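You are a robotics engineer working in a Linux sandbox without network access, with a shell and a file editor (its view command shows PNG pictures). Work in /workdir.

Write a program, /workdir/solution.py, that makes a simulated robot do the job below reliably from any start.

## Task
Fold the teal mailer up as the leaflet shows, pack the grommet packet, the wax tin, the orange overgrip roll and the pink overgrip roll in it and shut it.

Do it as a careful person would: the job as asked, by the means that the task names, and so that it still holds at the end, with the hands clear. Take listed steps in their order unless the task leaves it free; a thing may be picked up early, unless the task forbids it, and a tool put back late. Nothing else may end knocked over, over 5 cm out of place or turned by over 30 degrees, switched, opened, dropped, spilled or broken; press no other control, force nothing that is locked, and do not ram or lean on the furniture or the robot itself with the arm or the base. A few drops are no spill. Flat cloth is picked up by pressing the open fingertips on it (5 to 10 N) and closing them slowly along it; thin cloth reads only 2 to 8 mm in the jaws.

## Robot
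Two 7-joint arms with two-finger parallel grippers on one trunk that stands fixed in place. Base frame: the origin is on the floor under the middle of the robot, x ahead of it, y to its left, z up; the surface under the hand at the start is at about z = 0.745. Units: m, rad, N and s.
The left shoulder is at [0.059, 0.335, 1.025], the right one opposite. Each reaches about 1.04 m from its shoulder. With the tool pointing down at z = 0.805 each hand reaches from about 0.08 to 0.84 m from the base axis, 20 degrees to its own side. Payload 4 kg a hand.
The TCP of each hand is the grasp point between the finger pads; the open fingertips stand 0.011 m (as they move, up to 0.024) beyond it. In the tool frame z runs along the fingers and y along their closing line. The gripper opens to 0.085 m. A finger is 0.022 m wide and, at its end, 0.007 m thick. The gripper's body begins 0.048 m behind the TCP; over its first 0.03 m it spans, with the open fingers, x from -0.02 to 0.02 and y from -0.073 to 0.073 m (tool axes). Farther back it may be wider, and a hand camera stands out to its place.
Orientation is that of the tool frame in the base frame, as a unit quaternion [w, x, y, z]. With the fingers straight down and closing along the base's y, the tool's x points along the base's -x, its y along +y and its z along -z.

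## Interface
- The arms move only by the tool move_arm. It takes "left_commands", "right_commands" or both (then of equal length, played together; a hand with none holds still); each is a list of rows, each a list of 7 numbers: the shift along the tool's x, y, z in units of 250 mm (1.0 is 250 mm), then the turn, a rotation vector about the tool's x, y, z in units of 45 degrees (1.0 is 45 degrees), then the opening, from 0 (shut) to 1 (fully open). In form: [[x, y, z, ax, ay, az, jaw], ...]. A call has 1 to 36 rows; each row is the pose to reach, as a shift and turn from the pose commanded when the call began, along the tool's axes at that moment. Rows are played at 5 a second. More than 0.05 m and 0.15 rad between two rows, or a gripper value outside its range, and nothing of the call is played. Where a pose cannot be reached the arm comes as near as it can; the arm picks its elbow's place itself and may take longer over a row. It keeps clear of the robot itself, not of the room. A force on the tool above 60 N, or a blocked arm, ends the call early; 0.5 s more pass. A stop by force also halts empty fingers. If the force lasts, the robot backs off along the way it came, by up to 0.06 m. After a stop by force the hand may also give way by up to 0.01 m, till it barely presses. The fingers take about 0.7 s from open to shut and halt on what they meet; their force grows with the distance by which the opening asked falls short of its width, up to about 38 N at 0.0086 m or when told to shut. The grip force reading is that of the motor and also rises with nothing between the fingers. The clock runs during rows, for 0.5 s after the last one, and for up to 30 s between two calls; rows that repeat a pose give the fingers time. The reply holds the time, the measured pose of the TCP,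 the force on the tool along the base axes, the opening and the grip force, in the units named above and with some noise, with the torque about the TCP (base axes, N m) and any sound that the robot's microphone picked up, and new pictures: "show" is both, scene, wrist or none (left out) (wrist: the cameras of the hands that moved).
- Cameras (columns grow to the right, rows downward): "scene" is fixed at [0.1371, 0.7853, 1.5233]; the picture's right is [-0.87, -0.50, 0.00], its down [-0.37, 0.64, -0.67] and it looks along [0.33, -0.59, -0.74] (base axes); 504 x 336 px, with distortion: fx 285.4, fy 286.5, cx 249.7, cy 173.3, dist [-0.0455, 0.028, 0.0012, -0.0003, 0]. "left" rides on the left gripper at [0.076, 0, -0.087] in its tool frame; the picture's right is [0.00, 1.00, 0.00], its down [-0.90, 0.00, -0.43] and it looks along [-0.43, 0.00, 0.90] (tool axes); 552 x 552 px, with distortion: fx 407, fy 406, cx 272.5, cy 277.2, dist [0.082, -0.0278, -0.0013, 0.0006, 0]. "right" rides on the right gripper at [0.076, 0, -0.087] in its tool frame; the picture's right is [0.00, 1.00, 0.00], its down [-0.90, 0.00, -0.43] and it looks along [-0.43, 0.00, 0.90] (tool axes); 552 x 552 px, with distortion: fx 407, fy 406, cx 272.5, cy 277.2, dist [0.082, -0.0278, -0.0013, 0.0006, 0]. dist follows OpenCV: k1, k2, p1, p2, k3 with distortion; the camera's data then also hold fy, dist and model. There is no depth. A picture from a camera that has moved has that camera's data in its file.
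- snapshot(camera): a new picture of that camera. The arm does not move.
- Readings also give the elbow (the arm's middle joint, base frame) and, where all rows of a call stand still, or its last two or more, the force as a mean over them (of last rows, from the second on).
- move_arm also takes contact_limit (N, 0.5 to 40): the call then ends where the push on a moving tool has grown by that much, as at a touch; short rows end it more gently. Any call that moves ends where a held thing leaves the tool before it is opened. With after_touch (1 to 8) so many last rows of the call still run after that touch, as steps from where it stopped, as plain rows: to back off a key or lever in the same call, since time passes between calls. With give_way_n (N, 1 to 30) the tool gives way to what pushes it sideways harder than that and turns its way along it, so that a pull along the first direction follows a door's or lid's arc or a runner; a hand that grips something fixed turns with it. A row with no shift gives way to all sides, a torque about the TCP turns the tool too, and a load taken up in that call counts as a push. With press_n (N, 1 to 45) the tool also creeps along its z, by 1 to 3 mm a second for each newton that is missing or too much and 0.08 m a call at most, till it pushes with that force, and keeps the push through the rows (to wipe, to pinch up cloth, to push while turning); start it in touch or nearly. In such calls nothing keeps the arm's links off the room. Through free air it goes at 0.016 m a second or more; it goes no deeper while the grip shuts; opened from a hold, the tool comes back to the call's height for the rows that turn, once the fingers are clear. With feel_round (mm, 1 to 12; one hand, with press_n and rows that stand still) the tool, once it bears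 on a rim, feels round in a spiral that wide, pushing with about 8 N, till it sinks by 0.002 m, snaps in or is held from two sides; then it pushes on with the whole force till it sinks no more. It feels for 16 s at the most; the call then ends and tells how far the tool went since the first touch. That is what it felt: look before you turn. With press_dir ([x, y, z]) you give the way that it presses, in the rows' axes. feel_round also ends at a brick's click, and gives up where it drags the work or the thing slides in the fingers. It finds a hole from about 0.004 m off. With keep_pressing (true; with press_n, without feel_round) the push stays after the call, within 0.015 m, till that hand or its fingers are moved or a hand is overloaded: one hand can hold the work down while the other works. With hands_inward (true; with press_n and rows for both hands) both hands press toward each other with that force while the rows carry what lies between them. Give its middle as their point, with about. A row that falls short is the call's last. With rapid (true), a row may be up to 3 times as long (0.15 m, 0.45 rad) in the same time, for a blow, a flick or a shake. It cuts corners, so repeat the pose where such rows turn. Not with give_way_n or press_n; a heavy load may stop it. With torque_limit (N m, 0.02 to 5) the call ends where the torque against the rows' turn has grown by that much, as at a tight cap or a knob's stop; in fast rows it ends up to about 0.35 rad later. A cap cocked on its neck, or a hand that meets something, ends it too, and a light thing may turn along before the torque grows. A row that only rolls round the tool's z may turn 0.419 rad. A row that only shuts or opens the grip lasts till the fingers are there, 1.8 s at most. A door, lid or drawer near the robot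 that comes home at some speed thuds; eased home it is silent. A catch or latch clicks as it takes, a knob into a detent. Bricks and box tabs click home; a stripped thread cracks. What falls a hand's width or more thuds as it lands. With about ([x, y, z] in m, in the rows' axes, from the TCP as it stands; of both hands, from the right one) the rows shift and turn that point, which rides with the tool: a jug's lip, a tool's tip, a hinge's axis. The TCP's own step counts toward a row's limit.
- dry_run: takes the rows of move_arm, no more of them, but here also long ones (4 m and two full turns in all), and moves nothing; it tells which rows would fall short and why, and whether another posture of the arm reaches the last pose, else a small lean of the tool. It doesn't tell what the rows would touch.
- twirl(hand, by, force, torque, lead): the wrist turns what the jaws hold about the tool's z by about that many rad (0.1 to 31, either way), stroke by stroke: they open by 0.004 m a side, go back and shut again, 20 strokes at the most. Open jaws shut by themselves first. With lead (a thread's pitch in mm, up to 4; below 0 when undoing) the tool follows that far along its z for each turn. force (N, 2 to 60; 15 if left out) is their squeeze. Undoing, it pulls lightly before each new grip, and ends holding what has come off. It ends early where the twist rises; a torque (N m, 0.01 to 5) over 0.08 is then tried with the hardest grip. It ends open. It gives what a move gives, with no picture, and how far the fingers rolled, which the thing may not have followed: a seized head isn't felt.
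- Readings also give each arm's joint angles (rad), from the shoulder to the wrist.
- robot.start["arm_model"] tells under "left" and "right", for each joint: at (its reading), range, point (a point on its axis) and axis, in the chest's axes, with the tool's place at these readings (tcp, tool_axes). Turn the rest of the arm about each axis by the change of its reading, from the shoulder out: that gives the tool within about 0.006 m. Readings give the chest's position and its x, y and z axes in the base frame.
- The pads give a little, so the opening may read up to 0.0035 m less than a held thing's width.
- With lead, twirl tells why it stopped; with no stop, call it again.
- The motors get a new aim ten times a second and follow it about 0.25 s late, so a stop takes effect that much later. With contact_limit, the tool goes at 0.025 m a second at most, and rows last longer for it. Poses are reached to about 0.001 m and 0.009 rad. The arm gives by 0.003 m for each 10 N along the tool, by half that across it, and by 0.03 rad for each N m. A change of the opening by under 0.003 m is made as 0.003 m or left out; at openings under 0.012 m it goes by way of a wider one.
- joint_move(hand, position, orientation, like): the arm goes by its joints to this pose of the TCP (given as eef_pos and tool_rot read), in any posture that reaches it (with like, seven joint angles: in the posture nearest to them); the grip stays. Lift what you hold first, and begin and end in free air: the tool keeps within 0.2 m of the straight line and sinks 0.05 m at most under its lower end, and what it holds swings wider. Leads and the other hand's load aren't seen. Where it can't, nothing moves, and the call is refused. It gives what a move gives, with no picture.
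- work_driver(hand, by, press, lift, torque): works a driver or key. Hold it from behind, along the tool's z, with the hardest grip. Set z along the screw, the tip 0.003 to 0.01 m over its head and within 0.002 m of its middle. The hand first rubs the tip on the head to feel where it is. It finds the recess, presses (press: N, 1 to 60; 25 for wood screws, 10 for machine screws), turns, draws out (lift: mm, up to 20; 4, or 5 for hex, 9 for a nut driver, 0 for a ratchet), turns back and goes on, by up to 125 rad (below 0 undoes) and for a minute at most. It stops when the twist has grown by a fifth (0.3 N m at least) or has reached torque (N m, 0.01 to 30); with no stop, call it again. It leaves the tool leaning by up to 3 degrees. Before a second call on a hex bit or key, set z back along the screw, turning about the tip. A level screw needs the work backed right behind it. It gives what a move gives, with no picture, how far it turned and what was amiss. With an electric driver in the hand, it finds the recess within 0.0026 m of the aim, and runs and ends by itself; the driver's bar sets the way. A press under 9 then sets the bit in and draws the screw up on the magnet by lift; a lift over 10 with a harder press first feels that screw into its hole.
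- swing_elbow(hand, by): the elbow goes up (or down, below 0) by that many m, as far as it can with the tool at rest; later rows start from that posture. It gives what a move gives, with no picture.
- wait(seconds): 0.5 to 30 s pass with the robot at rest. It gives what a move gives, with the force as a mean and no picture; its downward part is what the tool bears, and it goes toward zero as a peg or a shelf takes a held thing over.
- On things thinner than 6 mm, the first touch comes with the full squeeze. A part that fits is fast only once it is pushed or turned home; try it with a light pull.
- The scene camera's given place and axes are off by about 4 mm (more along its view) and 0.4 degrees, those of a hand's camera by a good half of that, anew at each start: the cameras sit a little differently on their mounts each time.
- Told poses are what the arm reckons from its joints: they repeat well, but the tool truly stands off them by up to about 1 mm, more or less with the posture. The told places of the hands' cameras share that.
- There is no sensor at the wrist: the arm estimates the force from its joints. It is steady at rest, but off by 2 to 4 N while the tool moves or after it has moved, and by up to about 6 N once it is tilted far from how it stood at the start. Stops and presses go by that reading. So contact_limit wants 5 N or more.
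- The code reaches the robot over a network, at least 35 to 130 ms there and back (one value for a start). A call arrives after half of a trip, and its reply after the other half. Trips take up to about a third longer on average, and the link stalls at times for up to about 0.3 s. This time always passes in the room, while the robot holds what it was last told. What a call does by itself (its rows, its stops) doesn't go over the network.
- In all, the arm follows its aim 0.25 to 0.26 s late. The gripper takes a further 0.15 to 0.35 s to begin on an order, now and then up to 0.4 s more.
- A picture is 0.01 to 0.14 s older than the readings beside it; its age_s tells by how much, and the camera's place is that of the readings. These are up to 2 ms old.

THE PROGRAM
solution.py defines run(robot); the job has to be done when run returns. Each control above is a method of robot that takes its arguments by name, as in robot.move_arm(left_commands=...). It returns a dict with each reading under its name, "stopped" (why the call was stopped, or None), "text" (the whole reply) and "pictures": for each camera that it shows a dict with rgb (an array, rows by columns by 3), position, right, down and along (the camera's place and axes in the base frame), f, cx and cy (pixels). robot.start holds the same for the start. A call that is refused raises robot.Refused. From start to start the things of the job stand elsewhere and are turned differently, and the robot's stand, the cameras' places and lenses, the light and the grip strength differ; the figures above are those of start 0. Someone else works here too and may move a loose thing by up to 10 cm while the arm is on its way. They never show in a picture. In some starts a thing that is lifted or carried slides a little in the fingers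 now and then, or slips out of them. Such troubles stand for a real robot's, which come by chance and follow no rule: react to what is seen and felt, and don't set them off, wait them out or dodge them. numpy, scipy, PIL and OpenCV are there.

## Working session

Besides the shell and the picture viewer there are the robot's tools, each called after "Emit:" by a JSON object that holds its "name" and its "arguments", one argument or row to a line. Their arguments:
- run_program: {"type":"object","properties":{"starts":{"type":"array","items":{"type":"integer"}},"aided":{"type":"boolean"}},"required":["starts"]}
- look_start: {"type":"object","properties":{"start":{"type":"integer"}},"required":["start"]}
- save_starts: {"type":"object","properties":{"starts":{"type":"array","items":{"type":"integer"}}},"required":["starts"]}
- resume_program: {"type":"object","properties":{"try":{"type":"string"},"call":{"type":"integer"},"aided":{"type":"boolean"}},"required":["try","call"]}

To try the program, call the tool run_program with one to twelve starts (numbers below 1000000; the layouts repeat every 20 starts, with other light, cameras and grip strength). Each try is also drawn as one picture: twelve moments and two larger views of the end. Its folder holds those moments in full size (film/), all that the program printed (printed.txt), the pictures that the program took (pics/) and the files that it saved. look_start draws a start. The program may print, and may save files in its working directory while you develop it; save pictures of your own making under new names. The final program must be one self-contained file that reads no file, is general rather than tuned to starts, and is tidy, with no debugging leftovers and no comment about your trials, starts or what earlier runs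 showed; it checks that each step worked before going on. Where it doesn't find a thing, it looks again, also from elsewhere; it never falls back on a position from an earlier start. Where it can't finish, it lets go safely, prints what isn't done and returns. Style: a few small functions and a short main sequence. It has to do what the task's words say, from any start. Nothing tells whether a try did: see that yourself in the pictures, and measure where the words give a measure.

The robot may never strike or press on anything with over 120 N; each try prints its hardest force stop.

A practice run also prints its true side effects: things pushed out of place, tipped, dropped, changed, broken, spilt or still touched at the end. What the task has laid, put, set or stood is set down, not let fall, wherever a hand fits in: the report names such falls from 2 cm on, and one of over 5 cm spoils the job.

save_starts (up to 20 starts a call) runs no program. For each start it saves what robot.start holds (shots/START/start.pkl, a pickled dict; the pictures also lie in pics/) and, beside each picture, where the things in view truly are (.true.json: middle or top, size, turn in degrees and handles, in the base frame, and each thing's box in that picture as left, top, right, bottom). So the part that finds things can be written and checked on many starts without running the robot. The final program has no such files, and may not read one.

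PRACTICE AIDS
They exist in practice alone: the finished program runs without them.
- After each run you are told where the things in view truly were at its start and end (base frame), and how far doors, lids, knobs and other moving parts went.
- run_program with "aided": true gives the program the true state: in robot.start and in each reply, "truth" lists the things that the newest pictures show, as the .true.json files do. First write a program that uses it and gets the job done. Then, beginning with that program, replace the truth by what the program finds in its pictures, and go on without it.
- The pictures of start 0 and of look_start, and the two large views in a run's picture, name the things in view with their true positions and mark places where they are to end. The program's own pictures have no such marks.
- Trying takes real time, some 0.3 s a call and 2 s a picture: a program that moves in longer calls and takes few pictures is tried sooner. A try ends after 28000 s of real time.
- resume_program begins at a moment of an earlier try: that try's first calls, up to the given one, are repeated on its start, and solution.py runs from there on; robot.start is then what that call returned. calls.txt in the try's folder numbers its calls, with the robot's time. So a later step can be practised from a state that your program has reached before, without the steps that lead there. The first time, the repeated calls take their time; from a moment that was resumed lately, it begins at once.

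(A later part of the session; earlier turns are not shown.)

```bash
cd /workdir && ls && wc -l src/*.py dev.py && cat src/1_base.py src/2_model.py
```

```text
__pycache__
chain.py
chk.py
col.py
dev.py
dev_survey.py
exp.py
exp34.py
fake.py
kin.py
lg
lib.py
log.txt
mk.sh
off.py
old
pics
res.py
runs
shots
solution.py
src
src_052
src_054
start0
t1.py
t10.py
t11.py
t2.py
t3.py
t4.py
t5.py
t6.py
t7.py
t8.py
t9.py
tab.py
v
vis.py
  108 src/1_base.py
   84 src/2_model.py
  222 src/3_vision.py
  222 src/4_rig.py
  275 src/5_fold.py
  128 src/6_pack.py
   79 src/7_close.py
   76 src/8_main.py
   84 dev.py
 1278 total
"""Folds the teal mailer up, packs the four things in it and shuts it.

Lengths are in mm and angles in degrees. Hand poses are given in the mailer's frame: its origin lies
on the table under the middle of the mailer's floor, X runs to the right, Y toward the lid and Z up.
Card springs back about half of the way, so each flap is bent well past the angle it is to keep.
"""
from collections import Counter, namedtuple
from contextlib import suppress
from functools import partial
from itertools import product

import cv2
import numpy as np
from scipy.ndimage import map_coordinates
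from scipy.spatial.transform import Rotation

TABLE = 745.0
LEFT, RIGHT = -1, 1
SIDE = {LEFT: "left", RIGHT: "right"}
X, Y, Z = np.eye(3)


class Setback(Exception):
    """A step did not go as it should."""


# ---------------------------------------------------------------- geometry

def sin(angle):
    return np.sin(np.radians(angle))


def cos(angle):
    return np.cos(np.radians(angle))


def unit(vector):
    return np.asarray(vector, float) / np.linalg.norm(vector)


def about(axis, angle):
    return Rotation.from_rotvec(axis * np.radians(angle))


def swing(along, normal, angle):
    """A panel's direction and inner normal after it has been folded up by the angle."""
    return along * cos(angle) + normal * sin(angle), normal * cos(angle) - along * sin(angle)


def between(*keys, steps=4):
    """The key tuples, with evenly spaced ones put in between."""
    return [keys[0]] + [t for a, b in zip(keys, keys[1:]) for t in np.linspace(a, b, steps + 1)[1:]]


def aim(fingers, camera):
    """Tool rotation with the fingers along one direction and the camera toward another."""
    z = unit(fingers)
    x = unit(camera - z * np.dot(camera, z))
    return Rotation.from_matrix(np.column_stack([x, np.cross(z, x), z]))


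def tilt(to_right, to_back, camera=-Y):
    """Fingers down, the hand leaning by these angles toward +X and +Y."""
    return aim([-sin(to_right) / cos(to_right), -sin(to_back) / cos(to_back), -1], camera)


def lean(side, backward, elevation, roll=0):
    """The hand lies out to one side of its fingertip, the camera on top."""
    out = np.array([side * cos(backward), sin(backward), 0])
    return aim(-swing(out, Z, elevation)[0], Z) * about(Z, side * roll)


def finger_reach(gap):
    """How far the fingertips stand beyond the TCP at this opening."""
    return np.sqrt(57.15 ** 2 - (gap / 2 - 4.9) ** 2) - 32.9 + gap / 94


class Pose(namedtuple("Pose", "tip turn gap")):
    """The point between the fingertips, the tool's rotation and the opening."""

    def __new__(cls, tip, turn, gap=0.0):
        return super().__new__(cls, np.asarray(tip, float), turn, float(gap))

    def moved(self, x=0, y=0, z=0):
        return Pose(self.tip + [x, y, z], self.turn, self.gap)

    def backed(self, distance):
        return self.moved(*self.turn.apply(-distance * Z))

    def opened(self, gap):
        return Pose(self.tip, self.turn, gap)

    def toward(self, other, part):
        turn = self.turn * Rotation.from_rotvec(part * (self.turn.inv() * other.turn).as_rotvec())
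        return Pose(self.tip + part * (other.tip - self.tip), turn, self.gap + part * (other.gap - self.gap))


def touching(point, normal, turn):
    """Pose in which the shut fingers just touch a face with that outward normal."""
    corners = [[a * x, b * y, -h] for a in (-1, 1) for b in (-1, 1) for x, y, h in ((11, 6.5, 0), (10, 12.5, 6))]
    return Pose(point - normal * (turn.apply(corners) @ normal).min(), turn)


def viewing(target, distance, turn):
    """Pose from which the hand's camera sees the target in the part of the picture that is free of fingers."""
    return Pose(target + turn.apply([0.24 * distance - 76, 0, 111 - 0.97 * distance]), turn)


# ---------------------------------------------------------------- the mailer

def oblong(length, half_width):
    return [(0, -half_width), (length, -half_width), (length, half_width), (0, half_width)]


EAR = [(0, 2.5), (58, 2.5), (62, 6.5), (62, 44.5), (37, 58.5), (0, 60.5)]
WING = [(0, 2), (18.6, 8.5), (30.6, 23.5), (42.6, 41.5), (53, 59), (53, 104), (0, 122.5)]
TUCK = [(0, -87.4), (40, -87.4), (51, -81), (56.5, -68), (56.5, 68), (51, 81), (40, 87.4), (0, 87.4)]
INNER_WALL = [(0, -63.5), (61.5, -60), (61.5, 60), (0, 63.5)]
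HINGES = ["back", "front", "lid", "tuck"] + [
    f"{side} {part}" for side in SIDE.values() for part in ("back ear", "front ear", "wing", "outer", "top", "inner")]


class Panel(namedtuple("Panel", "root along across normal outline")):
    """A flat piece of card: a point of its crease, its axes, the normal to the inside, and its outline."""

    def at(self, along, across=0, inward=0):
        return self.root + along * self.along + across * self.across + inward * self.normal

    def next(self, length, angle, outline):
        """The panel that hangs on this one's far edge."""
        along, normal = swing(self.along, self.normal, angle)
        return Panel(self.at(length), along, self.across, normal, outline)

    def flap(self, across, angle, outline):
        """The panel that hangs on one of this one's side edges."""
        along, normal = swing(np.sign(across) * self.across, self.normal, angle)
        return Panel(self.at(0, across), along, self.along, normal, outline)


def end_wall(end, angle):
    """The back wall (end 1) or the front wall (end -1)."""
    return Panel(1.5 * Z, end * Y, X, Z, None).next(66.5, angle, oblong(63, 100))


def side_wall(side, outer, top, inner):
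    """The outer wall, the narrow top and the inner wall of one side."""
    first = Panel(1.5 * Z, side * X, Y, Z, None).next(103.2, outer, oblong(63.1, 67.5))
    second = first.next(63.1, top, oblong(6.7, 64))
    return first, second, second.next(6.7, inner, INNER_WALL)


def lid_panel(angle, back=89):
    return end_wall(1, back).next(63, angle, oblong(129.5, 92.4))


def tuck_panel(lid, angle):
    return lid.next(129.5, angle, TUCK)


def wing_panel(lid, side, angle):
    return lid.flap(side * 92.4, angle, WING)


def ear_panel(wall, side, angle):
    return wall.flap(side * 100, angle, EAR)


def locked(state, side):
    """Whether that side's inner wall hangs straight down from an upright outer wall."""
    outer, top, inner = (state[f"{SIDE[side]} {part}"] for part in ("outer", "top", "inner"))
    return outer > 82 and top + inner > 165


def mailer_panels(state):
    back, front = end_wall(1, state["back"]), end_wall(-1, state["front"])
    lid = lid_panel(state["lid"], state["back"])
    panels = [Panel(1.5 * Z - 66.5 * Y, Y, X, Z, oblong(133, 103.2)), back, front, lid, tuck_panel(lid, state["tuck"])]
    for side, name in SIDE.items():
        panels += [ear_panel(back, side, state[name + " back ear"]), ear_panel(front, side, state[name + " front ear"]),
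                   wing_panel(lid, side, state[name + " wing"]),
                   *side_wall(side, *(state[f"{name} {part}"] for part in ("outer", "top", "inner")))]
    return panels


def mailer_shape(state):
    """The corners of all panels in the room, and the panel's normal at each."""
    panels, turn = mailer_panels(state), about(Z, state["yaw"]).as_matrix()
    corners = np.vstack([p.root + np.dot(p.outline, [p.along, p.across]) for p in panels])
    normals = np.repeat([p.normal for p in panels], [len(p.outline) for p in panels], axis=0)
    return corners @ turn.T + [state["x"], state["y"], 0], normals @ turn.T
```

```bash
cd /workdir && cat src/4_rig.py src/5_fold.py
```

```text
# ---------------------------------------------------------------- the arms

POSTURE = [-0.2, 0.5, -0.7, 1.45, 0.3, 1.4, 2.5]


class Rig:
    """Moves the hands in the mailer's frame and keeps what is known of the mailer and the cameras."""

    def __init__(self, robot):
        self.robot, self.reply = robot, robot.start
        self.state = dict(FLAT)
        self.aims = {hand: self.reading(hand) for hand in SIDE}
        self.greys = {camera: table_grey(data["rgb"]) for camera, data in robot.start["pictures"].items()}
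        self.expected, self.holds, self.packed, self.attempts = {}, {}, set(), Counter()
        self.sounds, self.warned = "", False

    def to_room(self, pose):
        frame = about(Z, self.state["yaw"])
        return Pose(frame.apply(pose.tip) + [self.state["x"], self.state["y"], 0], frame * pose.turn, pose.gap)

    def to_mailer(self, pose):
        frame = about(Z, -self.state["yaw"])
        return Pose(frame.apply(pose.tip - [self.state["x"], self.state["y"], 0]), frame * pose.turn, pose.gap)

    def reading(self, hand):
        """The hand's measured pose in the room."""
        gap = np.clip(1000 * self.reply[SIDE[hand] + "_grip_width"], 0, 85)
        turn = Rotation.from_quat(np.roll(self.reply[SIDE[hand] + "_tool_rot"], -1))
        tcp = 1000 * np.array(self.reply[SIDE[hand] + "_eef_pos"]) - TABLE * Z
        return Pose(tcp, turn, gap).backed(-finger_reach(gap))

    def measured(self, hand):
        return self.to_mailer(self.reading(hand))

    def aimed(self, hand):
        return self.to_mailer(self.aims[hand])

    def push_up(self, hand):
        return self.reply[SIDE[hand] + "_ft_force"][2]

    def give(self, hand):
        """How far the arm has yielded to what the hand presses on."""
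        return np.linalg.norm(self.reading(hand).tip - self.aims[hand].tip)

    def go(self, hand, *poses, **options):
        self.together({hand: poses}, **options)

    def together(self, paths, step=30, turn=7, **options):
        """Leads the hands through their poses in step with each other, in rows of at most that shift and turn."""
        paths = {hand: [self.aims[hand]] + [self.to_room(pose) for pose in path] for hand, path in paths.items()}
        rows = {hand: [] for hand in paths}
        for legs in zip(*(zip(path, path[1:]) for path in paths.values())):
            size = max(max(np.linalg.norm(b.tip - a.tip) / step, np.degrees((a.turn.inv() * b.turn).magnitude()) / turn,
                           np.linalg.norm(b.backed(finger_reach(b.gap)).tip - a.backed(finger_reach(a.gap)).tip) / 45)
                       for a, b in legs)
            count = max(1, int(np.ceil(size - 1e-6)))
            for hand, (a, b) in zip(paths, legs):
                rows[hand] += [a.toward(b, k / count) for k in range(1, count + 1)]
        for first in range(0, len(next(iter(rows.values()))), 36):
            self.play({hand: poses[first:first + 36] for hand, poses in rows.items()}, **options)
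            if self.reply["stopped"]:
                break

    def play(self, rows, **options):
        """One call of move_arm. Any stop but a touch that was asked for is a setback."""
        def row(start, pose):
            shift = pose.backed(finger_reach(pose.gap)).tip - start.backed(finger_reach(start.gap)).tip
            return [*(start.turn.inv().apply(shift) / 250).tolist(),
                    *((start.turn.inv() * pose.turn).as_rotvec() / (np.pi / 4)).tolist(), float(np.clip(pose.gap / 85, 0, 1))]
        commands = {SIDE[hand] + "_commands": [row(self.aims[hand], pose) for pose in poses] for hand, poses in rows.items()}
        self.reply = self.robot.move_arm(**commands, **options)
        self.sounds += str(self.reply.get("heard") or "")
        self.aims.update({hand: poses[-1] for hand, poses in rows.items()})
        short = "out of reach" in self.reply["text"]
        if self.reply["stopped"] or short:
            self.aims = {hand: self.reading(hand) for hand in SIDE}
            if short or "as much as was asked" not in self.reply["text"]:
                raise Setback(self.reply["stopped"] or "a pose was out of reach")

    def reset(self, hand, pose, like=None):
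        """Goes to the pose by the joints, which also makes the commanded pose known exactly."""
        pose = self.to_room(pose).opened(self.aims[hand].gap)
        self.reply = self.robot.joint_move(
            hand=SIDE[hand], position=((pose.backed(finger_reach(pose.gap)).tip + TABLE * Z) / 1000).tolist(),
            orientation=np.roll(pose.turn.as_quat(), 1).tolist(), like=like or list(self.reply[SIDE[hand] + "_joint angles"]))
        self.aims[hand] = self.reading(hand) if self.reply["stopped"] else pose

    def picture(self, camera):
        return Picture(camera, self.robot.snapshot(camera=camera)["pictures"][camera], self.greys[camera])


# ---------------------------------------------------------------- moves that many steps share

DOWN = tilt(0, 0)
HOME = {LEFT: viewing([0, 20, 50], 410, tilt(-26, -12, 0.6 * X - Y)), RIGHT: viewing([0, 20, 50], 410, tilt(26, -12))}


def travel(rig, paths):
    rig.together(paths, step=45, turn=8)


def pictures_from(rig, poses):
    """Brings the hands to rest at these poses and returns their cameras' pictures."""
    travel(rig, {hand: [pose] for hand, pose in poses.items()})
    for hand, pose in poses.items():
        rig.reset(hand, pose)
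    return [rig.picture(SIDE[hand]) for hand in poses]


def unwind(rig):
    """Brings both arms to the posture from which the wrists can turn inward."""
    for hand in sorted(SIDE, key=lambda hand: -rig.reply[SIDE[hand] + "_joint angles"][6]):
        for x, z in ((0, 300), (-60, 360), (60, 330)):
            with suppress(rig.robot.Refused):
                rig.reset(hand, Pose([190 + 230 * hand, 30 + x, z], DOWN), POSTURE)
                break


def survey(rig):
    """Finds the flat blank and, from its outline in several views, how the cameras sit on their mounts."""
    views = [{hand: viewing([0, 70, 0], 450, tilt(30 * hand, -6, -hand * X)) for hand in SIDE},
             {hand: viewing([0, 40, 0], 430, tilt(41 * hand, -7, -hand * X - 0.4 * Y)) for hand in SIDE}, HOME]
    unwind(rig)
    for _ in range(3):
        pictures = []
        for poses in views:
            pictures += pictures_from(rig, poses)
            if poses is views[0] or agreement(rig.state, pictures) < 0.3:
                rig.state = fit(search(rig.state, pictures), pictures, PLACE)
        rig.state = fit(rig.state, pictures, PLACE | MOUNTS)
        if min(agreement(rig.state, [picture]) for picture in pictures) > 0.75:
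            return
    raise Setback("the flat mailer is not to be seen")


def best_fit(guesses, pictures, hinges):
    """Fits the guesses as they are; failing that, at other places, and then also with other angles of these hinges."""
    spreads, fits = PLACE | dict.fromkeys(HINGES, 1.5) | dict.fromkeys(hinges, 10), []
    for searched in (None, (), hinges):
        fits += [fit(guess if searched is None else search(guess, pictures, searched), pictures, spreads) for guess in guesses]
        best = max(fits, key=lambda state: agreement(state, pictures))
        if agreement(best, pictures) > 0.8:
            break
    return best


def look(rig):
    """Measures the mailer's place and angles from the home poses, starting from what the last step should have done."""
    hinges = [name for name in HINGES if name in rig.expected and "ear" not in name]
    guesses = [rig.state | rig.expected, rig.state]
    rig.state, rig.expected = guesses[0], {}
    for _ in range(3):
        pictures = pictures_from(rig, HOME)
        best = best_fit(guesses, pictures, hinges)
        shift = np.hypot(best["x"] - rig.state["x"], best["y"] - rig.state["y"])
        rig.state, guesses = best, [best]
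        if agreement(best, pictures) > 0.6 and shift < 60:
            return
    raise Setback("the mailer is not to be seen as it should be")


def check_place(rig):
    """A last look before touching the mailer, in case it has been moved. It never warns twice running."""
    pictures = [rig.picture(camera) for camera in ("scene", *SIDE.values())]
    found = search(rig.state, pictures)
    gain = (cover(found, pictures) - cover(rig.state, pictures)) / (1 + sum(picture.teal.sum() for picture in pictures))
    rig.warned = not rig.warned and gain > 0.05 and np.hypot(found["x"] - rig.state["x"], found["y"] - rig.state["y"]) > 15
    if rig.warned:
        rig.expected = {name: found[name] for name in PLACE}
        raise Setback("the mailer seems to have been moved")


def hold(rig, hand, pose, force, slant=0.25):
    """Holds the mailer down: the shut fingers are aimed as far into it as gives the force."""
    rig.go(hand, pose.moved(z=12), pose.moved(z=7), pose.moved(z=2))
    free, way, depth = rig.push_up(hand), unit(-slant * pose.turn.apply(Z) * [1, 1, 0] - Z), 9
    rig.holds[hand] = pose
    for _ in range(4):
        rig.go(hand, *[pose.moved(*depth * way)] * 2, step=3)
        felt = rig.push_up(hand) - free
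        last, depth = depth, min(32, 2 + (depth - 2) * min(2.6, force / max(felt, 1)))
        if abs(felt - force) < 0.11 * force or depth == last:
            break
    if felt < force / 2:
        raise Setback("the holding hand met nothing")


def release(rig, hand):
    pose = rig.holds.pop(hand, rig.aimed(hand))
    rig.go(hand, pose, pose.moved(z=10), step=8)
    travel(rig, {hand: [pose.backed(50).moved(z=50)]})


def on_floor(side, x=33, y=-5, backward=0, elevation=62):
    """Where a hand holds the mailer's floor, leaning out to its own side."""
    return touching(np.array([side * x, y, 3]), Z, lean(side, backward, elevation))


def above(pose):
    return [pose.backed(70).moved(z=70), pose.moved(z=35)]


def pinch(rig, paths):
    """Leads the open fingers along the paths and shuts them on the card."""
    rig.together(paths, step=15)
    rig.together({hand: [path[-1].opened(0)] * 2 for hand, path in paths.items()})
    if not all(0.6 < rig.measured(hand).gap < 14 for hand in paths):
        raise Setback("the fingers missed the card")


def back_off(rig):
    """Lets go of whatever is touched and draws both hands back."""
    for hand in SIDE:
        pose = rig.measured(hand)
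        if pose.tip[2] < 260:
            pose = pose.opened(pose.gap if hand in rig.holds else min(85, pose.gap + 14))
            for goal in (pose, pose.backed(70), pose.backed(90).moved(z=60)):
                with suppress(Setback):
                    rig.go(hand, goal, goal, step=15)
    rig.holds = {}


# ---------------------------------------------------------------- folding

def lift_flap(rig, hand, held, edge, outward, turn, radius, give):
    """Creases a flap that lies flat and gets a fingertip under it, while the other hand holds the mailer.

    The fingertip is pressed against the flap's edge till the arm gives by so much, and lifts the edge by friction.
    Returns the function that gives the fingertip's poses on the flap's arc.
    """
    beside = Pose(np.array(edge) + 16.5 * outward, turn)
    travel(rig, {hand: above(beside), -hand: above(held)})
    check_place(rig)
    hold(rig, -hand, held, 27 + give)
    rig.go(hand, beside.moved(z=5))
    rig.go(hand, beside.moved(z=-3), step=2)
    pose, push = beside.moved(*-outward).moved(z=rig.measured(hand).tip[2] - 0.3), give + 4
    rig.go(hand, pose)
    for _ in range(4):
        pose = pose.moved(*-push * outward)
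        rig.go(hand, pose, step=3)
        push = give - (rig.measured(hand).tip - pose.tip) @ outward
        if push < 0.8:
            break

    def arc(angle, farther=0, lower=0):
        spoke = swing(outward, Z, angle)[0] * (radius + farther)
        return Pose(pose.tip * [1, 1, 0] - radius * outward + spoke - lower * Z, turn)
    rig.go(hand, *map(arc, range(2, 47, 2)))
    rig.go(hand, arc(46, 10), arc(25, 18, 8), arc(13, 18, 9), step=8)
    return arc


def lift_wing(rig):
    """Stands the lid's left wing up, as a handle."""
    rig.expected = {"left wing": 37}
    held = on_floor(RIGHT, 25, 200, -20, 58)
    arc = lift_flap(rig, LEFT, held, [-145.5, 210, 0], -X, tilt(0, 0, X), 48, 5.5)
    rig.go(LEFT, *(arc(angle, 4, 10) for angle in range(18, 79, 5)))
    rig.go(LEFT, arc(50, 14, 0), arc(50, 14, 0).moved(-20, 0, 60), step=15)
    release(rig, RIGHT)


def wing_handle(back, wing, out=23, gap=0, lid=0):
    """The left hand's grip on the left wing, from the side."""
    panel = wing_panel(lid_panel(lid, back), LEFT, wing)
    return Pose(panel.at(out, 50), aim(-panel.along, panel.across), gap)


def fold_back(rig):
    """Swings the lid forward by its wing, which creases the back wall."""
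    rig.expected = {"back": 62, "lid": 0, "left wing": 5}
    start, held = rig.state["back"], on_floor(RIGHT, -20, -10, -25, 58)

    def swung(back, **options):
        return wing_handle(back, np.interp(back, [20, 45, 70, 90, 115, 140], [45, 42, 32, 22, 0, -22]), **options)
    wing = rig.state["left wing"] + 6
    waiting = wing_handle(start, wing, 80, 38)
    travel(rig, {LEFT: [waiting.moved(z=90), waiting], RIGHT: above(held)})
    check_place(rig)
    hold(rig, RIGHT, held, 36)
    pinch(rig, {LEFT: [wing_handle(start, wing, gap=38)]})
    rig.go(LEFT, *map(swung, np.linspace(start, 95, 20)))
    release(rig, RIGHT)
    travel(rig, {RIGHT: [HOME[RIGHT].moved(80, -60, -60)]})
    rig.go(LEFT, *map(swung, [*range(100, 146, 5), *range(140, 69, -5)]))
    rig.go(LEFT, *[swung(70, gap=34)] * 3, swung(70, out=85, gap=34))


def drag(rig, place):
    """Slides the mailer to that place, by the left wall once it stands and by the wing before that."""
    rig.expected = dict(zip(PLACE, place))
    if locked(rig.state, LEFT):
        grip = Pose([-100, 0, 37], DOWN)
    else:
        grip = wing_handle(rig.state["back"], rig.state["left wing"], lid=rig.state["lid"])
    travel(rig, {LEFT: [grip.backed(70).moved(z=50).opened(36), grip.backed(60).opened(36)]})
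    check_place(rig)
    pinch(rig, {LEFT: [grip.opened(36)]})
    start = rig.to_room(grip.moved(z=1.5))
    rig.state = rig.state | rig.expected
    start, end = rig.to_mailer(start), grip.moved(z=1.5)
    rig.together({LEFT: [start, end, grip], RIGHT: [rig.aimed(RIGHT), HOME[RIGHT], HOME[RIGHT]]}, step=15, turn=3)
    rig.go(LEFT, *[grip.opened(36)] * 3, grip.backed(65).opened(36))


def fold_front(rig):
    """Creases the front wall."""
    rig.expected = {"front": 71}

    def pushing(angle, clear=0):
        wall = end_wall(-1, angle)
        return touching(wall.at(50, 30, -1.5 - clear), -wall.normal, tilt(min(20, (angle - 80) / 1.5), 0))
    arc = lift_flap(rig, RIGHT, on_floor(LEFT, -15, 20, 0, 55), [30, -128.5, 0], -Y, DOWN, 61.5, 11)
    rig.go(RIGHT, *(arc(angle, 5.5, 10) for angle in range(18, 79, 5)))
    rig.go(RIGHT, *map(pushing, [*range(85, 151, 5), *range(140, 79, -10)]), pushing(70, 5), pushing(65, 20))
    travel(rig, {RIGHT: [pushing(65, 20).moved(60, 0, 90)]})
    release(rig, LEFT)


def pushing_ear(side, end, wall, angle, clear=0):
    ear = ear_panel(end_wall(end, wall), side, angle)
    point = ear.at(np.interp(angle, [0, 90], [44, 48]), np.interp(angle, [0, 45, 100, 150], [33, 30, 20, 8]), -1.5 - clear)
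    return touching(point, -ear.normal, lean(side, end * np.interp(angle, [0, 40, 150], [10, 5, -30]),
                                             np.interp(angle, [0, 150], [40, 52]), end * np.interp(angle, [0, 60], [-20, 0])))


def fold_ears(rig, side):
    """Creases the two ears of one side inward."""
    rig.expected = {f"{SIDE[side]} back ear": 80, f"{SIDE[side]} front ear": 80, "back": rig.state["back"] - 2,
                    "front": rig.state["front"] - 2}
    held = on_floor(-side)
    for end, wall in ((1, "back"), (-1, "front")):
        pushing = partial(pushing_ear, side, end, rig.state[wall])
        first = pushing(0, 12)
        approach = [Pose([side * 195, 0.8 * first.tip[1], 100], first.turn), first.moved(side * 40, end * 8, 15)]
        if -side not in rig.holds:
            travel(rig, {side: approach, -side: above(held)})
            check_place(rig)
            hold(rig, -side, held, 34)
        else:
            travel(rig, {side: approach})
        rig.go(side, first, *map(pushing, np.linspace(0, 157, 25)))
        rig.go(side, *map(pushing, range(140, 69, -10)), pushing(62, 10), pushing(62, 10).moved(side * 20, 0, 60))
    travel(rig, {side: [HOME[side]]})
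    release(rig, -side)


def stand_side(rig, side):
    """Creases one side's outer wall, so that it stands half up."""
    names = [f"{SIDE[side]} {part}" for part in ("outer", "top", "inner")]
    rig.expected = dict(zip(names, (43, 1, 17)))
    turn, held = tilt(0, 0, -side * X), on_floor(-side)

    def lifting(outer, inner):
        wall = side_wall(side, outer, 0.4 * min(inner, 30), inner - 0.4 * min(inner, 30))[2]
        return Pose(wall.at(61.5, 0, -1.5) + [side * 8, 0, -10], turn)

    def pushing(angle, clear=0):
        wall = side_wall(side, angle, 0, 0)[0]
        return touching(wall.at(np.interp(angle, [30, 60], [57, 52]), 0, -1.5 - clear), -wall.normal,
                        lean(side, 0, np.interp(angle, [30, 92], [25, 39])))
    edge_height = side_wall(side, *(rig.state[name] for name in names))[2].at(61.5)[2]
    if edge_height < 15:
        lift_flap(rig, side, held, [side * 234.5, 0, 0], side * X, turn, 65, 6.5)
    else:
        travel(rig, {side: above(Pose([side * 262, 0, 0], turn)), -side: above(held)})
        check_place(rig)
        hold(rig, -side, held, 34)
    if edge_height < 45:
        rig.go(side, *(lifting(*bend) for bend in ((2, 13), (10, 22), (18, 28), (34, 36), (48, 42), (57, 45))), step=6)
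        rig.go(side, lifting(44, 36), lifting(28, 20), Pose([side * 245, 0, 75], turn), step=12)
    travel(rig, {side: [pushing(30).moved(side * 100, 0, 40), pushing(30).moved(side * 50, 0, 14)]})
    rig.go(side, *map(pushing, np.linspace(30, 93, 14)), step=10)
    rig.go(side, *map(pushing, np.linspace(93, 40, 7)), pushing(33, 8), step=12)
    travel(rig, {side: [pushing(33, 8).moved(side * 75, 0, 35), pushing(33, 8).moved(side * 85, 0, 130)]})
    release(rig, -side)


def pressing_ears(side, back, front, part, lower):
    """Open fingers on the tips of one side's ears, which tip the end walls that part of the way to upright.

    They also lead the ears inward, clear of the side wall that stands half up beneath them.
    """
    def tips(part):
        return [ear_panel(end_wall(end, angle + (91 - angle) * min(part, 1)), side, min(89, 80 + 14 * part)).at(52, 50)
                for end, angle in ((1, back), (-1, front))]
    return Pose(np.mean(tips(part), axis=0) - lower * Z, tilt(side * 7, 0, -side * X), np.subtract(*tips(part + 0.06))[1] - 13)


def rolling(side, outer, top, inner, spot, elevation=None, gap=None, clear=0, lower=0):
    """Open fingers astride a side: the upper one on the inner wall, that far from its crease, the lower on the outer."""
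    first, _, wall = side_wall(side, outer, top, inner)
    point = wall.at(spot, 0, -1.5)
    if elevation is None:
        span = point - first.at(30, 0, -1.5)
        elevation, gap = np.degrees(np.arctan2(-side * span[0], span[2])), np.linalg.norm(span) - 1
    back, up = swing(side * X, Z, elevation)
    point = point - wall.normal * (clear + max(0, 6.5 * up @ wall.normal, (12.5 * up + 6 * back) @ wall.normal))
    return Pose(point - up * gap / 2 - lower * Z, aim(-back, -Y), gap)


def raise_side(rig, side):
    """Pushes the outer wall upright. For the first side, the other hand brings the end walls up by their ears,
    but all the way only once the inner wall has passed the lid's wing."""
    def raising(*keys):
        return [rolling(side, *key[:3], 14, *key[3:]) for key in between(*keys)[1:]]
    start, middle, end = (43, 3, 16, 28, 20), (68, 4, 20, 29, 31), (89, 8, 24, 32, 46)
    first = rolling(side, min(rig.state[SIDE[side] + " outer"], 43), 3, 16, 14, 28, 20, clear=12)
    approach = [first.moved(side * 65, 0, 70), first.moved(side * 40, 0, 22)]
    if locked(rig.state, -side):
        travel(rig, {side: approach, -side: above(on_floor(-side))})
        check_place(rig)
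        hold(rig, -side, on_floor(-side), 32)
        rig.go(side, first, *raising(start, start, middle), step=6, turn=3)
    else:
        pressing = partial(pressing_ears, -side, rig.state["back"], rig.state["front"])
        travel(rig, {side: approach, -side: [pressing(0, -70), pressing(0, -30)]})
        check_place(rig)
        rig.together({side: [first], -side: [pressing(0, -10)]}, step=15)
        rig.together({side: raising(start, start, middle), -side: [pressing(part, 2) for part in np.linspace(0, 0.8, 8)]},
                     step=5, turn=3)
        rig.go(-side, pressing(0.9, 3), pressing(1, 4), pressing(1, 21), step=3)
        rig.holds[-side] = pressing(1, 0)
        if rig.give(-side) < 6:
            raise Setback("the fingers missed the ears")
    rig.go(side, *raising(middle, end), step=5, turn=3)


def crease_top(rig, side, firm):
    """Bends the narrow top inward. A hold on the ears is eased meanwhile, since it leans the end walls into the way.

    A side that has been rolled before needs no pressure, but the lower finger's support.
    """
    fresh = rig.state[SIDE[side] + " top"] + rig.state[SIDE[side] + " inner"] < 80

    def creasing(*keys):
        return [rolling(side, *key[:3], 14, 32, 46 if fresh else 41, lower=key[3] * fresh) for key in between(*keys)[1:]]
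    rig.go(side, *creasing((89, 8, 24, 0), (91, 20, 35, 1), (91, 50, 42, 4)), step=4, turn=3)
    rig.go(-side, firm if locked(rig.state, -side) else rig.holds[-side].moved(z=1), step=6)
    rig.go(side, *creasing((91, 50, 42, 4), (91, 80, 42, 8), (91, 100, 22, 14)), step=4, turn=3)
    if fresh and rig.give(side) < 4:
        raise Setback("the fingers missed the side wall")
    rig.go(-side, firm, step=4)
    rig.go(side, *creasing((91, 100, 22, 14), (90, 90, 24, 2)), step=4, turn=3)


def gripping(side, x, gap=0, slant=0):
    """A grip from above on a side wall, with the middle of the pads that far out."""
    return Pose([side * x, 0, 31], tilt(side * slant, 0), gap).backed(-18)


def squeeze_side(rig, side):
    """Squeezes the inner wall against the outer one. Rocking the shut hand outward lifts the tabs over the floor."""
    rig.go(side, gripping(side, 88, 33), step=4, turn=3)
    closing = [gripping(side, 103 - gap / 2, gap, -6) for gap in (33, 28, 23, 18)]
    for slant in (6, 9, 12):
        with suppress(Setback):
            rig.go(side, *closing, *(gripping(side, 99.8 + s / 3, 0, s) for s in (-6, -6, slant, 0)), turn=3)
        if rig.measured(side).gap < 12:
            return abs(rig.measured(side).tip[0])
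        closing = []
    raise Setback("the inner wall does not go down")


def seat_tabs(rig, side, x, firm):
    """Rocks the shut hand inward, which drives the tabs into the slots, and takes a new grip till both have clicked."""
    rig.go(-side, firm, step=4)
    for _ in range(3):
        rig.go(side, gripping(side, x), gripping(side, x, 0, -9), turn=3)
        rig.go(side, *[gripping(side, x + 1, 18, -9)] * 3, gripping(side, x + 4, 18), turn=3)
        if rig.sounds.count("click") >= 2:
            break
        rig.go(side, *[gripping(side, x)] * 3)


def press_ridge(rig, side, x):
    """Presses on the side's top, so that the tabs go all the way in."""
    ridge = Pose([side * x, 0, 66], DOWN)
    rig.go(side, *[gripping(side, x + 10, 36)] * 3, gripping(side, x + 10, 36).moved(z=75), *[ridge.moved(z=20)] * 4)
    hold(rig, side, ridge, 28, 0)
    release(rig, side)


def roll_side(rig, side):
    """Rolls one side's inner wall over the ears and down, and presses its tabs into the slots."""
    rig.expected = {"back": 90, "front": 90} | {f"{SIDE[side]} {part}": 90 for part in
                                                 ("outer", "top", "inner", "back ear", "front ear")}
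    raise_side(rig, side)
    firm, rig.sounds = rig.aimed(-side), ""
    crease_top(rig, side, firm)
    rig.go(side, *(rolling(side, *key, 38) for key in between((90, 85, 28), (90, 80, 55), (90, 76, 72))), step=5, turn=3)
    x = squeeze_side(rig, side)
    seat_tabs(rig, side, x, firm)
    press_ridge(rig, side, x)
    release(rig, -side)
```

```bash
cd /workdir && cat src/8_main.py dev.py lg res.py mk.sh; ls runs | tail -20
```

```text
# ---------------------------------------------------------------- the job

FOLDING_PLACE, PACKING_PLACE, SHUTTING_PLACE = (446, 308, -81), (440, 240, -82), (540, 165, -87)


def at(rig, place, *step):
    """The step if the mailer stands about at the place for it, else the drag that brings it there."""
    there = np.all(np.abs([rig.state[name] - wanted for name, wanted in zip(PLACE, place)]) < [13, 13, 6])
    return step if there else (drag, place)


def least_ear(rig, side):
    return min(rig.state[f"{SIDE[side]} {end} ear"] for end in ("back", "front"))


def back_wall(rig):
    if rig.state["back"] < 45:
        return (lift_wing,) if rig.state["left wing"] < 22 else (fold_back,)


def front_wall(rig):
    if rig.state["front"] < 50:
        return at(rig, FOLDING_PLACE, fold_front)


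def ears(rig):
    for side in (RIGHT, LEFT):
        if least_ear(rig, side) < 50:
            return at(rig, FOLDING_PLACE, fold_ears, side)


def side_walls(rig):
    sides = [side for side in SIDE if not locked(rig.state, side)]
    lying = [side for side in sides if rig.state[SIDE[side] + " outer"] < 30]
    if sides:
        return at(rig, FOLDING_PLACE, *((stand_side, lying[0]) if lying else (roll_side, sides[0])))


def packing(rig):
    if waiting := [name for name in THINGS if name not in rig.packed]:
        return at(rig, PACKING_PLACE, pack, min(waiting, key=lambda name: rig.attempts[name] // 2))


def shutting(rig):
    if rig.state["lid"] < 85:
        return at(rig, SHUTTING_PLACE, fold_lid if min(rig.state["lid"], rig.state["tuck"]) < 28 else shut_lid)


def carry_out(rig, stage):
    """Does the steps that the stage asks for till it asks for none, and looks after each what came of it."""
    tries = Counter()
    while step := stage(rig):
        tries[step] += 1
        if tries[step] > 5:
            raise Setback(f"the step '{step[0].__name__}' does not work")
        try:
            step[0](rig, *step[1:])
        except Setback as setback:
            print(f"Setback in '{step[0].__name__}': {setback}.")
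            back_off(rig)
        look(rig)


def run(robot):
    rig, stages = Rig(robot), [back_wall, front_wall, ears, side_walls, packing, shutting]
    try:
        survey(rig)
        while stages:
            carry_out(rig, stages[0])
            stages.pop(0)
        print("The mailer is folded, packed and shut.")
    except (Setback, robot.Refused) as setback:
        back_off(rig)
        print(f"Not done: {', '.join(stage.__name__.replace('_', ' ') for stage in stages)} ({setback}).")




# ================= dev logging
import inspect, json, time
np.set_printoptions(precision=1, suppress=True, linewidth=250)
LOG = open('log.txt', 'w'); CALLS = [0]; TRUTH = {}; RESUME = None; PACKED = []; STOP = None; SHOW = None; HOW = 'scene'
SHORT = {'back':'B','front':'F','lid':'L','tuck':'K'} | {f'{n} {p}': n[0]+q for n in SIDE.values() for p, q in zip(("back ear", "front ear", "wing", "outer", "top", "inner"), ('be','fe','W','O','T','I'))}
def say(*a): print(*a, file=LOG, flush=True)
def note_truth(reply):
    t = reply.get('truth') or []
    for x in (t['things'] if isinstance(t, dict) else t):
        n = x['name']
        if n == 'teal mailer': TRUTH.update(x=1000*x['centre'][0], y=1000*x['centre'][1], yaw=x['yaw'], tilt=x['tilt'])
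        elif 'now' in x and n.startswith('teal mailer'):
            n = n[12:].replace('lid wing', 'wing').replace('wall top', 'top').replace(' wall', '').replace(' flap', ''); TRUTH[n] = x['now']
        elif n.split()[-1] in ('roll', 'tin', 'packet'): TRUTH[n.split()[0]] = [round(1000*x['centre'][0]), round(1000*x['centre'][1]), round(1000*x['centre'][2]-745), x['yaw'], x['tilt']]
def true_line(): return ' '.join('%s=%.0f' % (SHORT.get(k, k), TRUTH[k]) for k in ['x', 'y', 'yaw', 'tilt'] + HINGES if abs(TRUTH.get(k, 0)) > .6)
def items():
    out = []
    for n in ('grommet', 'wax', 'orange', 'pink'):
        if n in TRUTH:
            t = TRUTH[n]; p = about(Z, -TRUTH['yaw']).apply([t[0]-TRUTH['x'], t[1]-TRUTH['y'], t[2]]); out.append('%s %.0f,%.0f,%.0f y%.0f t%.0f' % (n, *p, t[3]-TRUTH['yaw'], t[4]))
    return ' | '.join(out)
def where():
    f = [f for f in inspect.stack(0)[2:] if f.function not in ('play', 'together', 'go', 'travel', 'move_arm', 'reset', '<listcomp>', 'pictures_from')]
    return '%s:%d' % (f[0].function, f[0].lineno)
class Spy:
    def __init__(s, robot): s.r = robot; s.start = robot.start; s.Refused = robot.Refused; s.rig = None
    def move_arm(s, **k):
        w = where()
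        if SHOW and w.split(':')[0] in SHOW: k['show'] = HOW
        o = s.r.move_arm(**k); CALLS[0] += 1; s.w = w; s.k = k; s.o = o
        return o
    def joint_move(s, **k):
        CALLS[0] += 1; o = s.r.joint_move(**k)
        if CALLS[0] < 3 or o['stopped']: say('#%d joint_move' % CALLS[0], k['hand'], o['time'], o[k['hand']+'_joint angles'], o['stopped'])
        return o
    def snapshot(s, **k):
        CALLS[0] += 1; o = s.r.snapshot(**k); note_truth(o); return o
    def __getattr__(s, n): return getattr(s.r, n)
_play = Rig.play
def play(self, rows, **options):
    try: _play(self, rows, **options)
    finally:
        s = self.robot; o = self.reply; out = []
        for h in SIDE:
            if h in rows or h in self.holds:
                m = self.measured(h); a = self.to_mailer(rows[h][-1]) if h in rows else self.aimed(h); q = o[SIDE[h]+'_joint angles']
                out.append('%s%s' % (SIDE[h][0].upper(), '%s d%s g%.0f' % (m.tip.round().astype(int), m.tip-a.tip, m.gap) if h in rows else 'hold') + ' F%s' % about(Z, -self.state['yaw']).apply(o[SIDE[h]+'_ft_force']).round().astype(int) + (' q%s' % q if abs(q[6]) > 2.95 or abs(q[5]) > 1.95 or not .15 < q[3] < 2.45 else ''))
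        extra = [l[:260] for l in o['text'].split('\n') if not l.startswith(('left_', 'right_', 'chest', 'time', 'left joints', 'right joints', 'truth', 'stops so far'))]
        if s.k.get('show'): note_truth(o); extra.append('TRUE ' + true_line())
        say('#%d' % CALLS[0], s.w, *out, *extra)
Rig.play = play
def report(name, f):
    def g(rig, *a):
        if name == 'survey' and RESUME:
            rig.state = RESUME; rig.packed = set(PACKED)
            for c in ('scene', 'left', 'right'): rig.greys[c] = table_grey(rig.robot.snapshot(camera=c)['pictures'][c]['rgb'])
            return look(rig)
        t = time.process_time(); before = dict(rig.state); ex = dict(rig.expected)
        try: return f(rig, *a)
        finally:
            st = rig.state; d = ' '.join('%s%+.1f' % (SHORT.get(k, k), st[k]-TRUTH[k]) for k in ['x', 'y', 'yaw'] + HINGES if k in TRUTH and (k in PLACE or abs(st[k]-TRUTH[k]) > 2.5))
            say('==%s #%d t=%.0f cpu=%.1f' % (name, CALLS[0], rig.reply['time'], time.process_time()-t), 'TRUE', true_line(), '| ERR' if TRUTH else '', d if TRUTH else ' '.join('%s=%.0f' % (SHORT.get(k, k), st[k]) for k in ['x', 'y', 'yaw'] + HINGES if abs(st[k]) > 1))
            if 'x' in TRUTH and locked(st, RIGHT): say('   items', items())
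            say('   joints', *[rig.reply[n+'_'+k] for n in SIDE.values() for k in ('joint angles', 'elbow')])
            open('states.txt', 'a').write(json.dumps(dict(call=CALLS[0], name=name, before=before, expected=ex, state=st, truth=TRUTH)) + '\n')
            if STOP and STOP(rig): raise SystemExit
    return g
look = report('look', look); survey = report('survey', survey)
_sight = sight
def sight(rig, thing, pose, near=None):
    spot = _sight(rig, thing, pose, near); t = TRUTH.get(thing.name.split()[0]); r = spot and rig.to_room(spot)
    say('~~sight #%d' % CALLS[0], thing.name, r and (r.tip, round(np.degrees(r.turn.as_rotvec()[2]))), 'true', t, 'err', r and t and r.tip + thing.height / 2 * Z - t[:3])
    return spot
_back_off = back_off; SETBACKS = [0]; MAXSET = 2
def back_off(rig):
    _back_off(rig); SETBACKS[0] += 1
    if SETBACKS[0] == MAXSET: look(rig); raise SystemExit
_run = run
V = {}; VARIANTS = {}
def run(robot):
    note_truth(robot.start); V.update(VARIANTS.get(round(TRUTH.get('x', 0)), next(iter(VARIANTS.values()), {}))); say('variant', V)
    with suppress(SystemExit): _run(Spy(robot))
#!/bin/sh
# lg RUNDIRPREFIX [grep pattern]
for d in /workdir/runs/$1*; do echo "--- $(basename $d)"; cat $d/log.txt | sed -e 's/\([0-9]\)\. /\1 /g; s/\.\]/]/g; s/  */ /g; s/\[ /[/g; s/ \]/]/g' | grep -E -e "${2:-^==|reach|stop|leant|heard|left the}" | cut -c1-${W:-260} | tail -${N:-100}; done
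"res.py RUN CALL [more python]: builds solution.py for a resume at that look"
import sys,json,os,glob
run,call=sys.argv[1],int(sys.argv[2]); os.system('sh mk.sh dev.py')
st=[json.loads(l) for l in open(f'runs/{run}/states.txt')]; st=[s for s in st if s['call']<=call][-1]
open('solution.py','a').write('RESUME = %r\n'%{k:round(v,3) for k,v in st['state'].items()}+'\n'.join(sys.argv[3:])+'\n')
print('state from call',st['call'])
cat src/*.py $1 > solution.py; python3 -m py_compile solution.py
049_start17
049_start7
050_start7
051_start7
052_start7
054_start0
054_start10
054_start13
054_start17
055_start10
056_start10
057_start10
058_start0
058_start1
058_start2
058_start3
058_start4
058_start5
058_start6
058_start8
```

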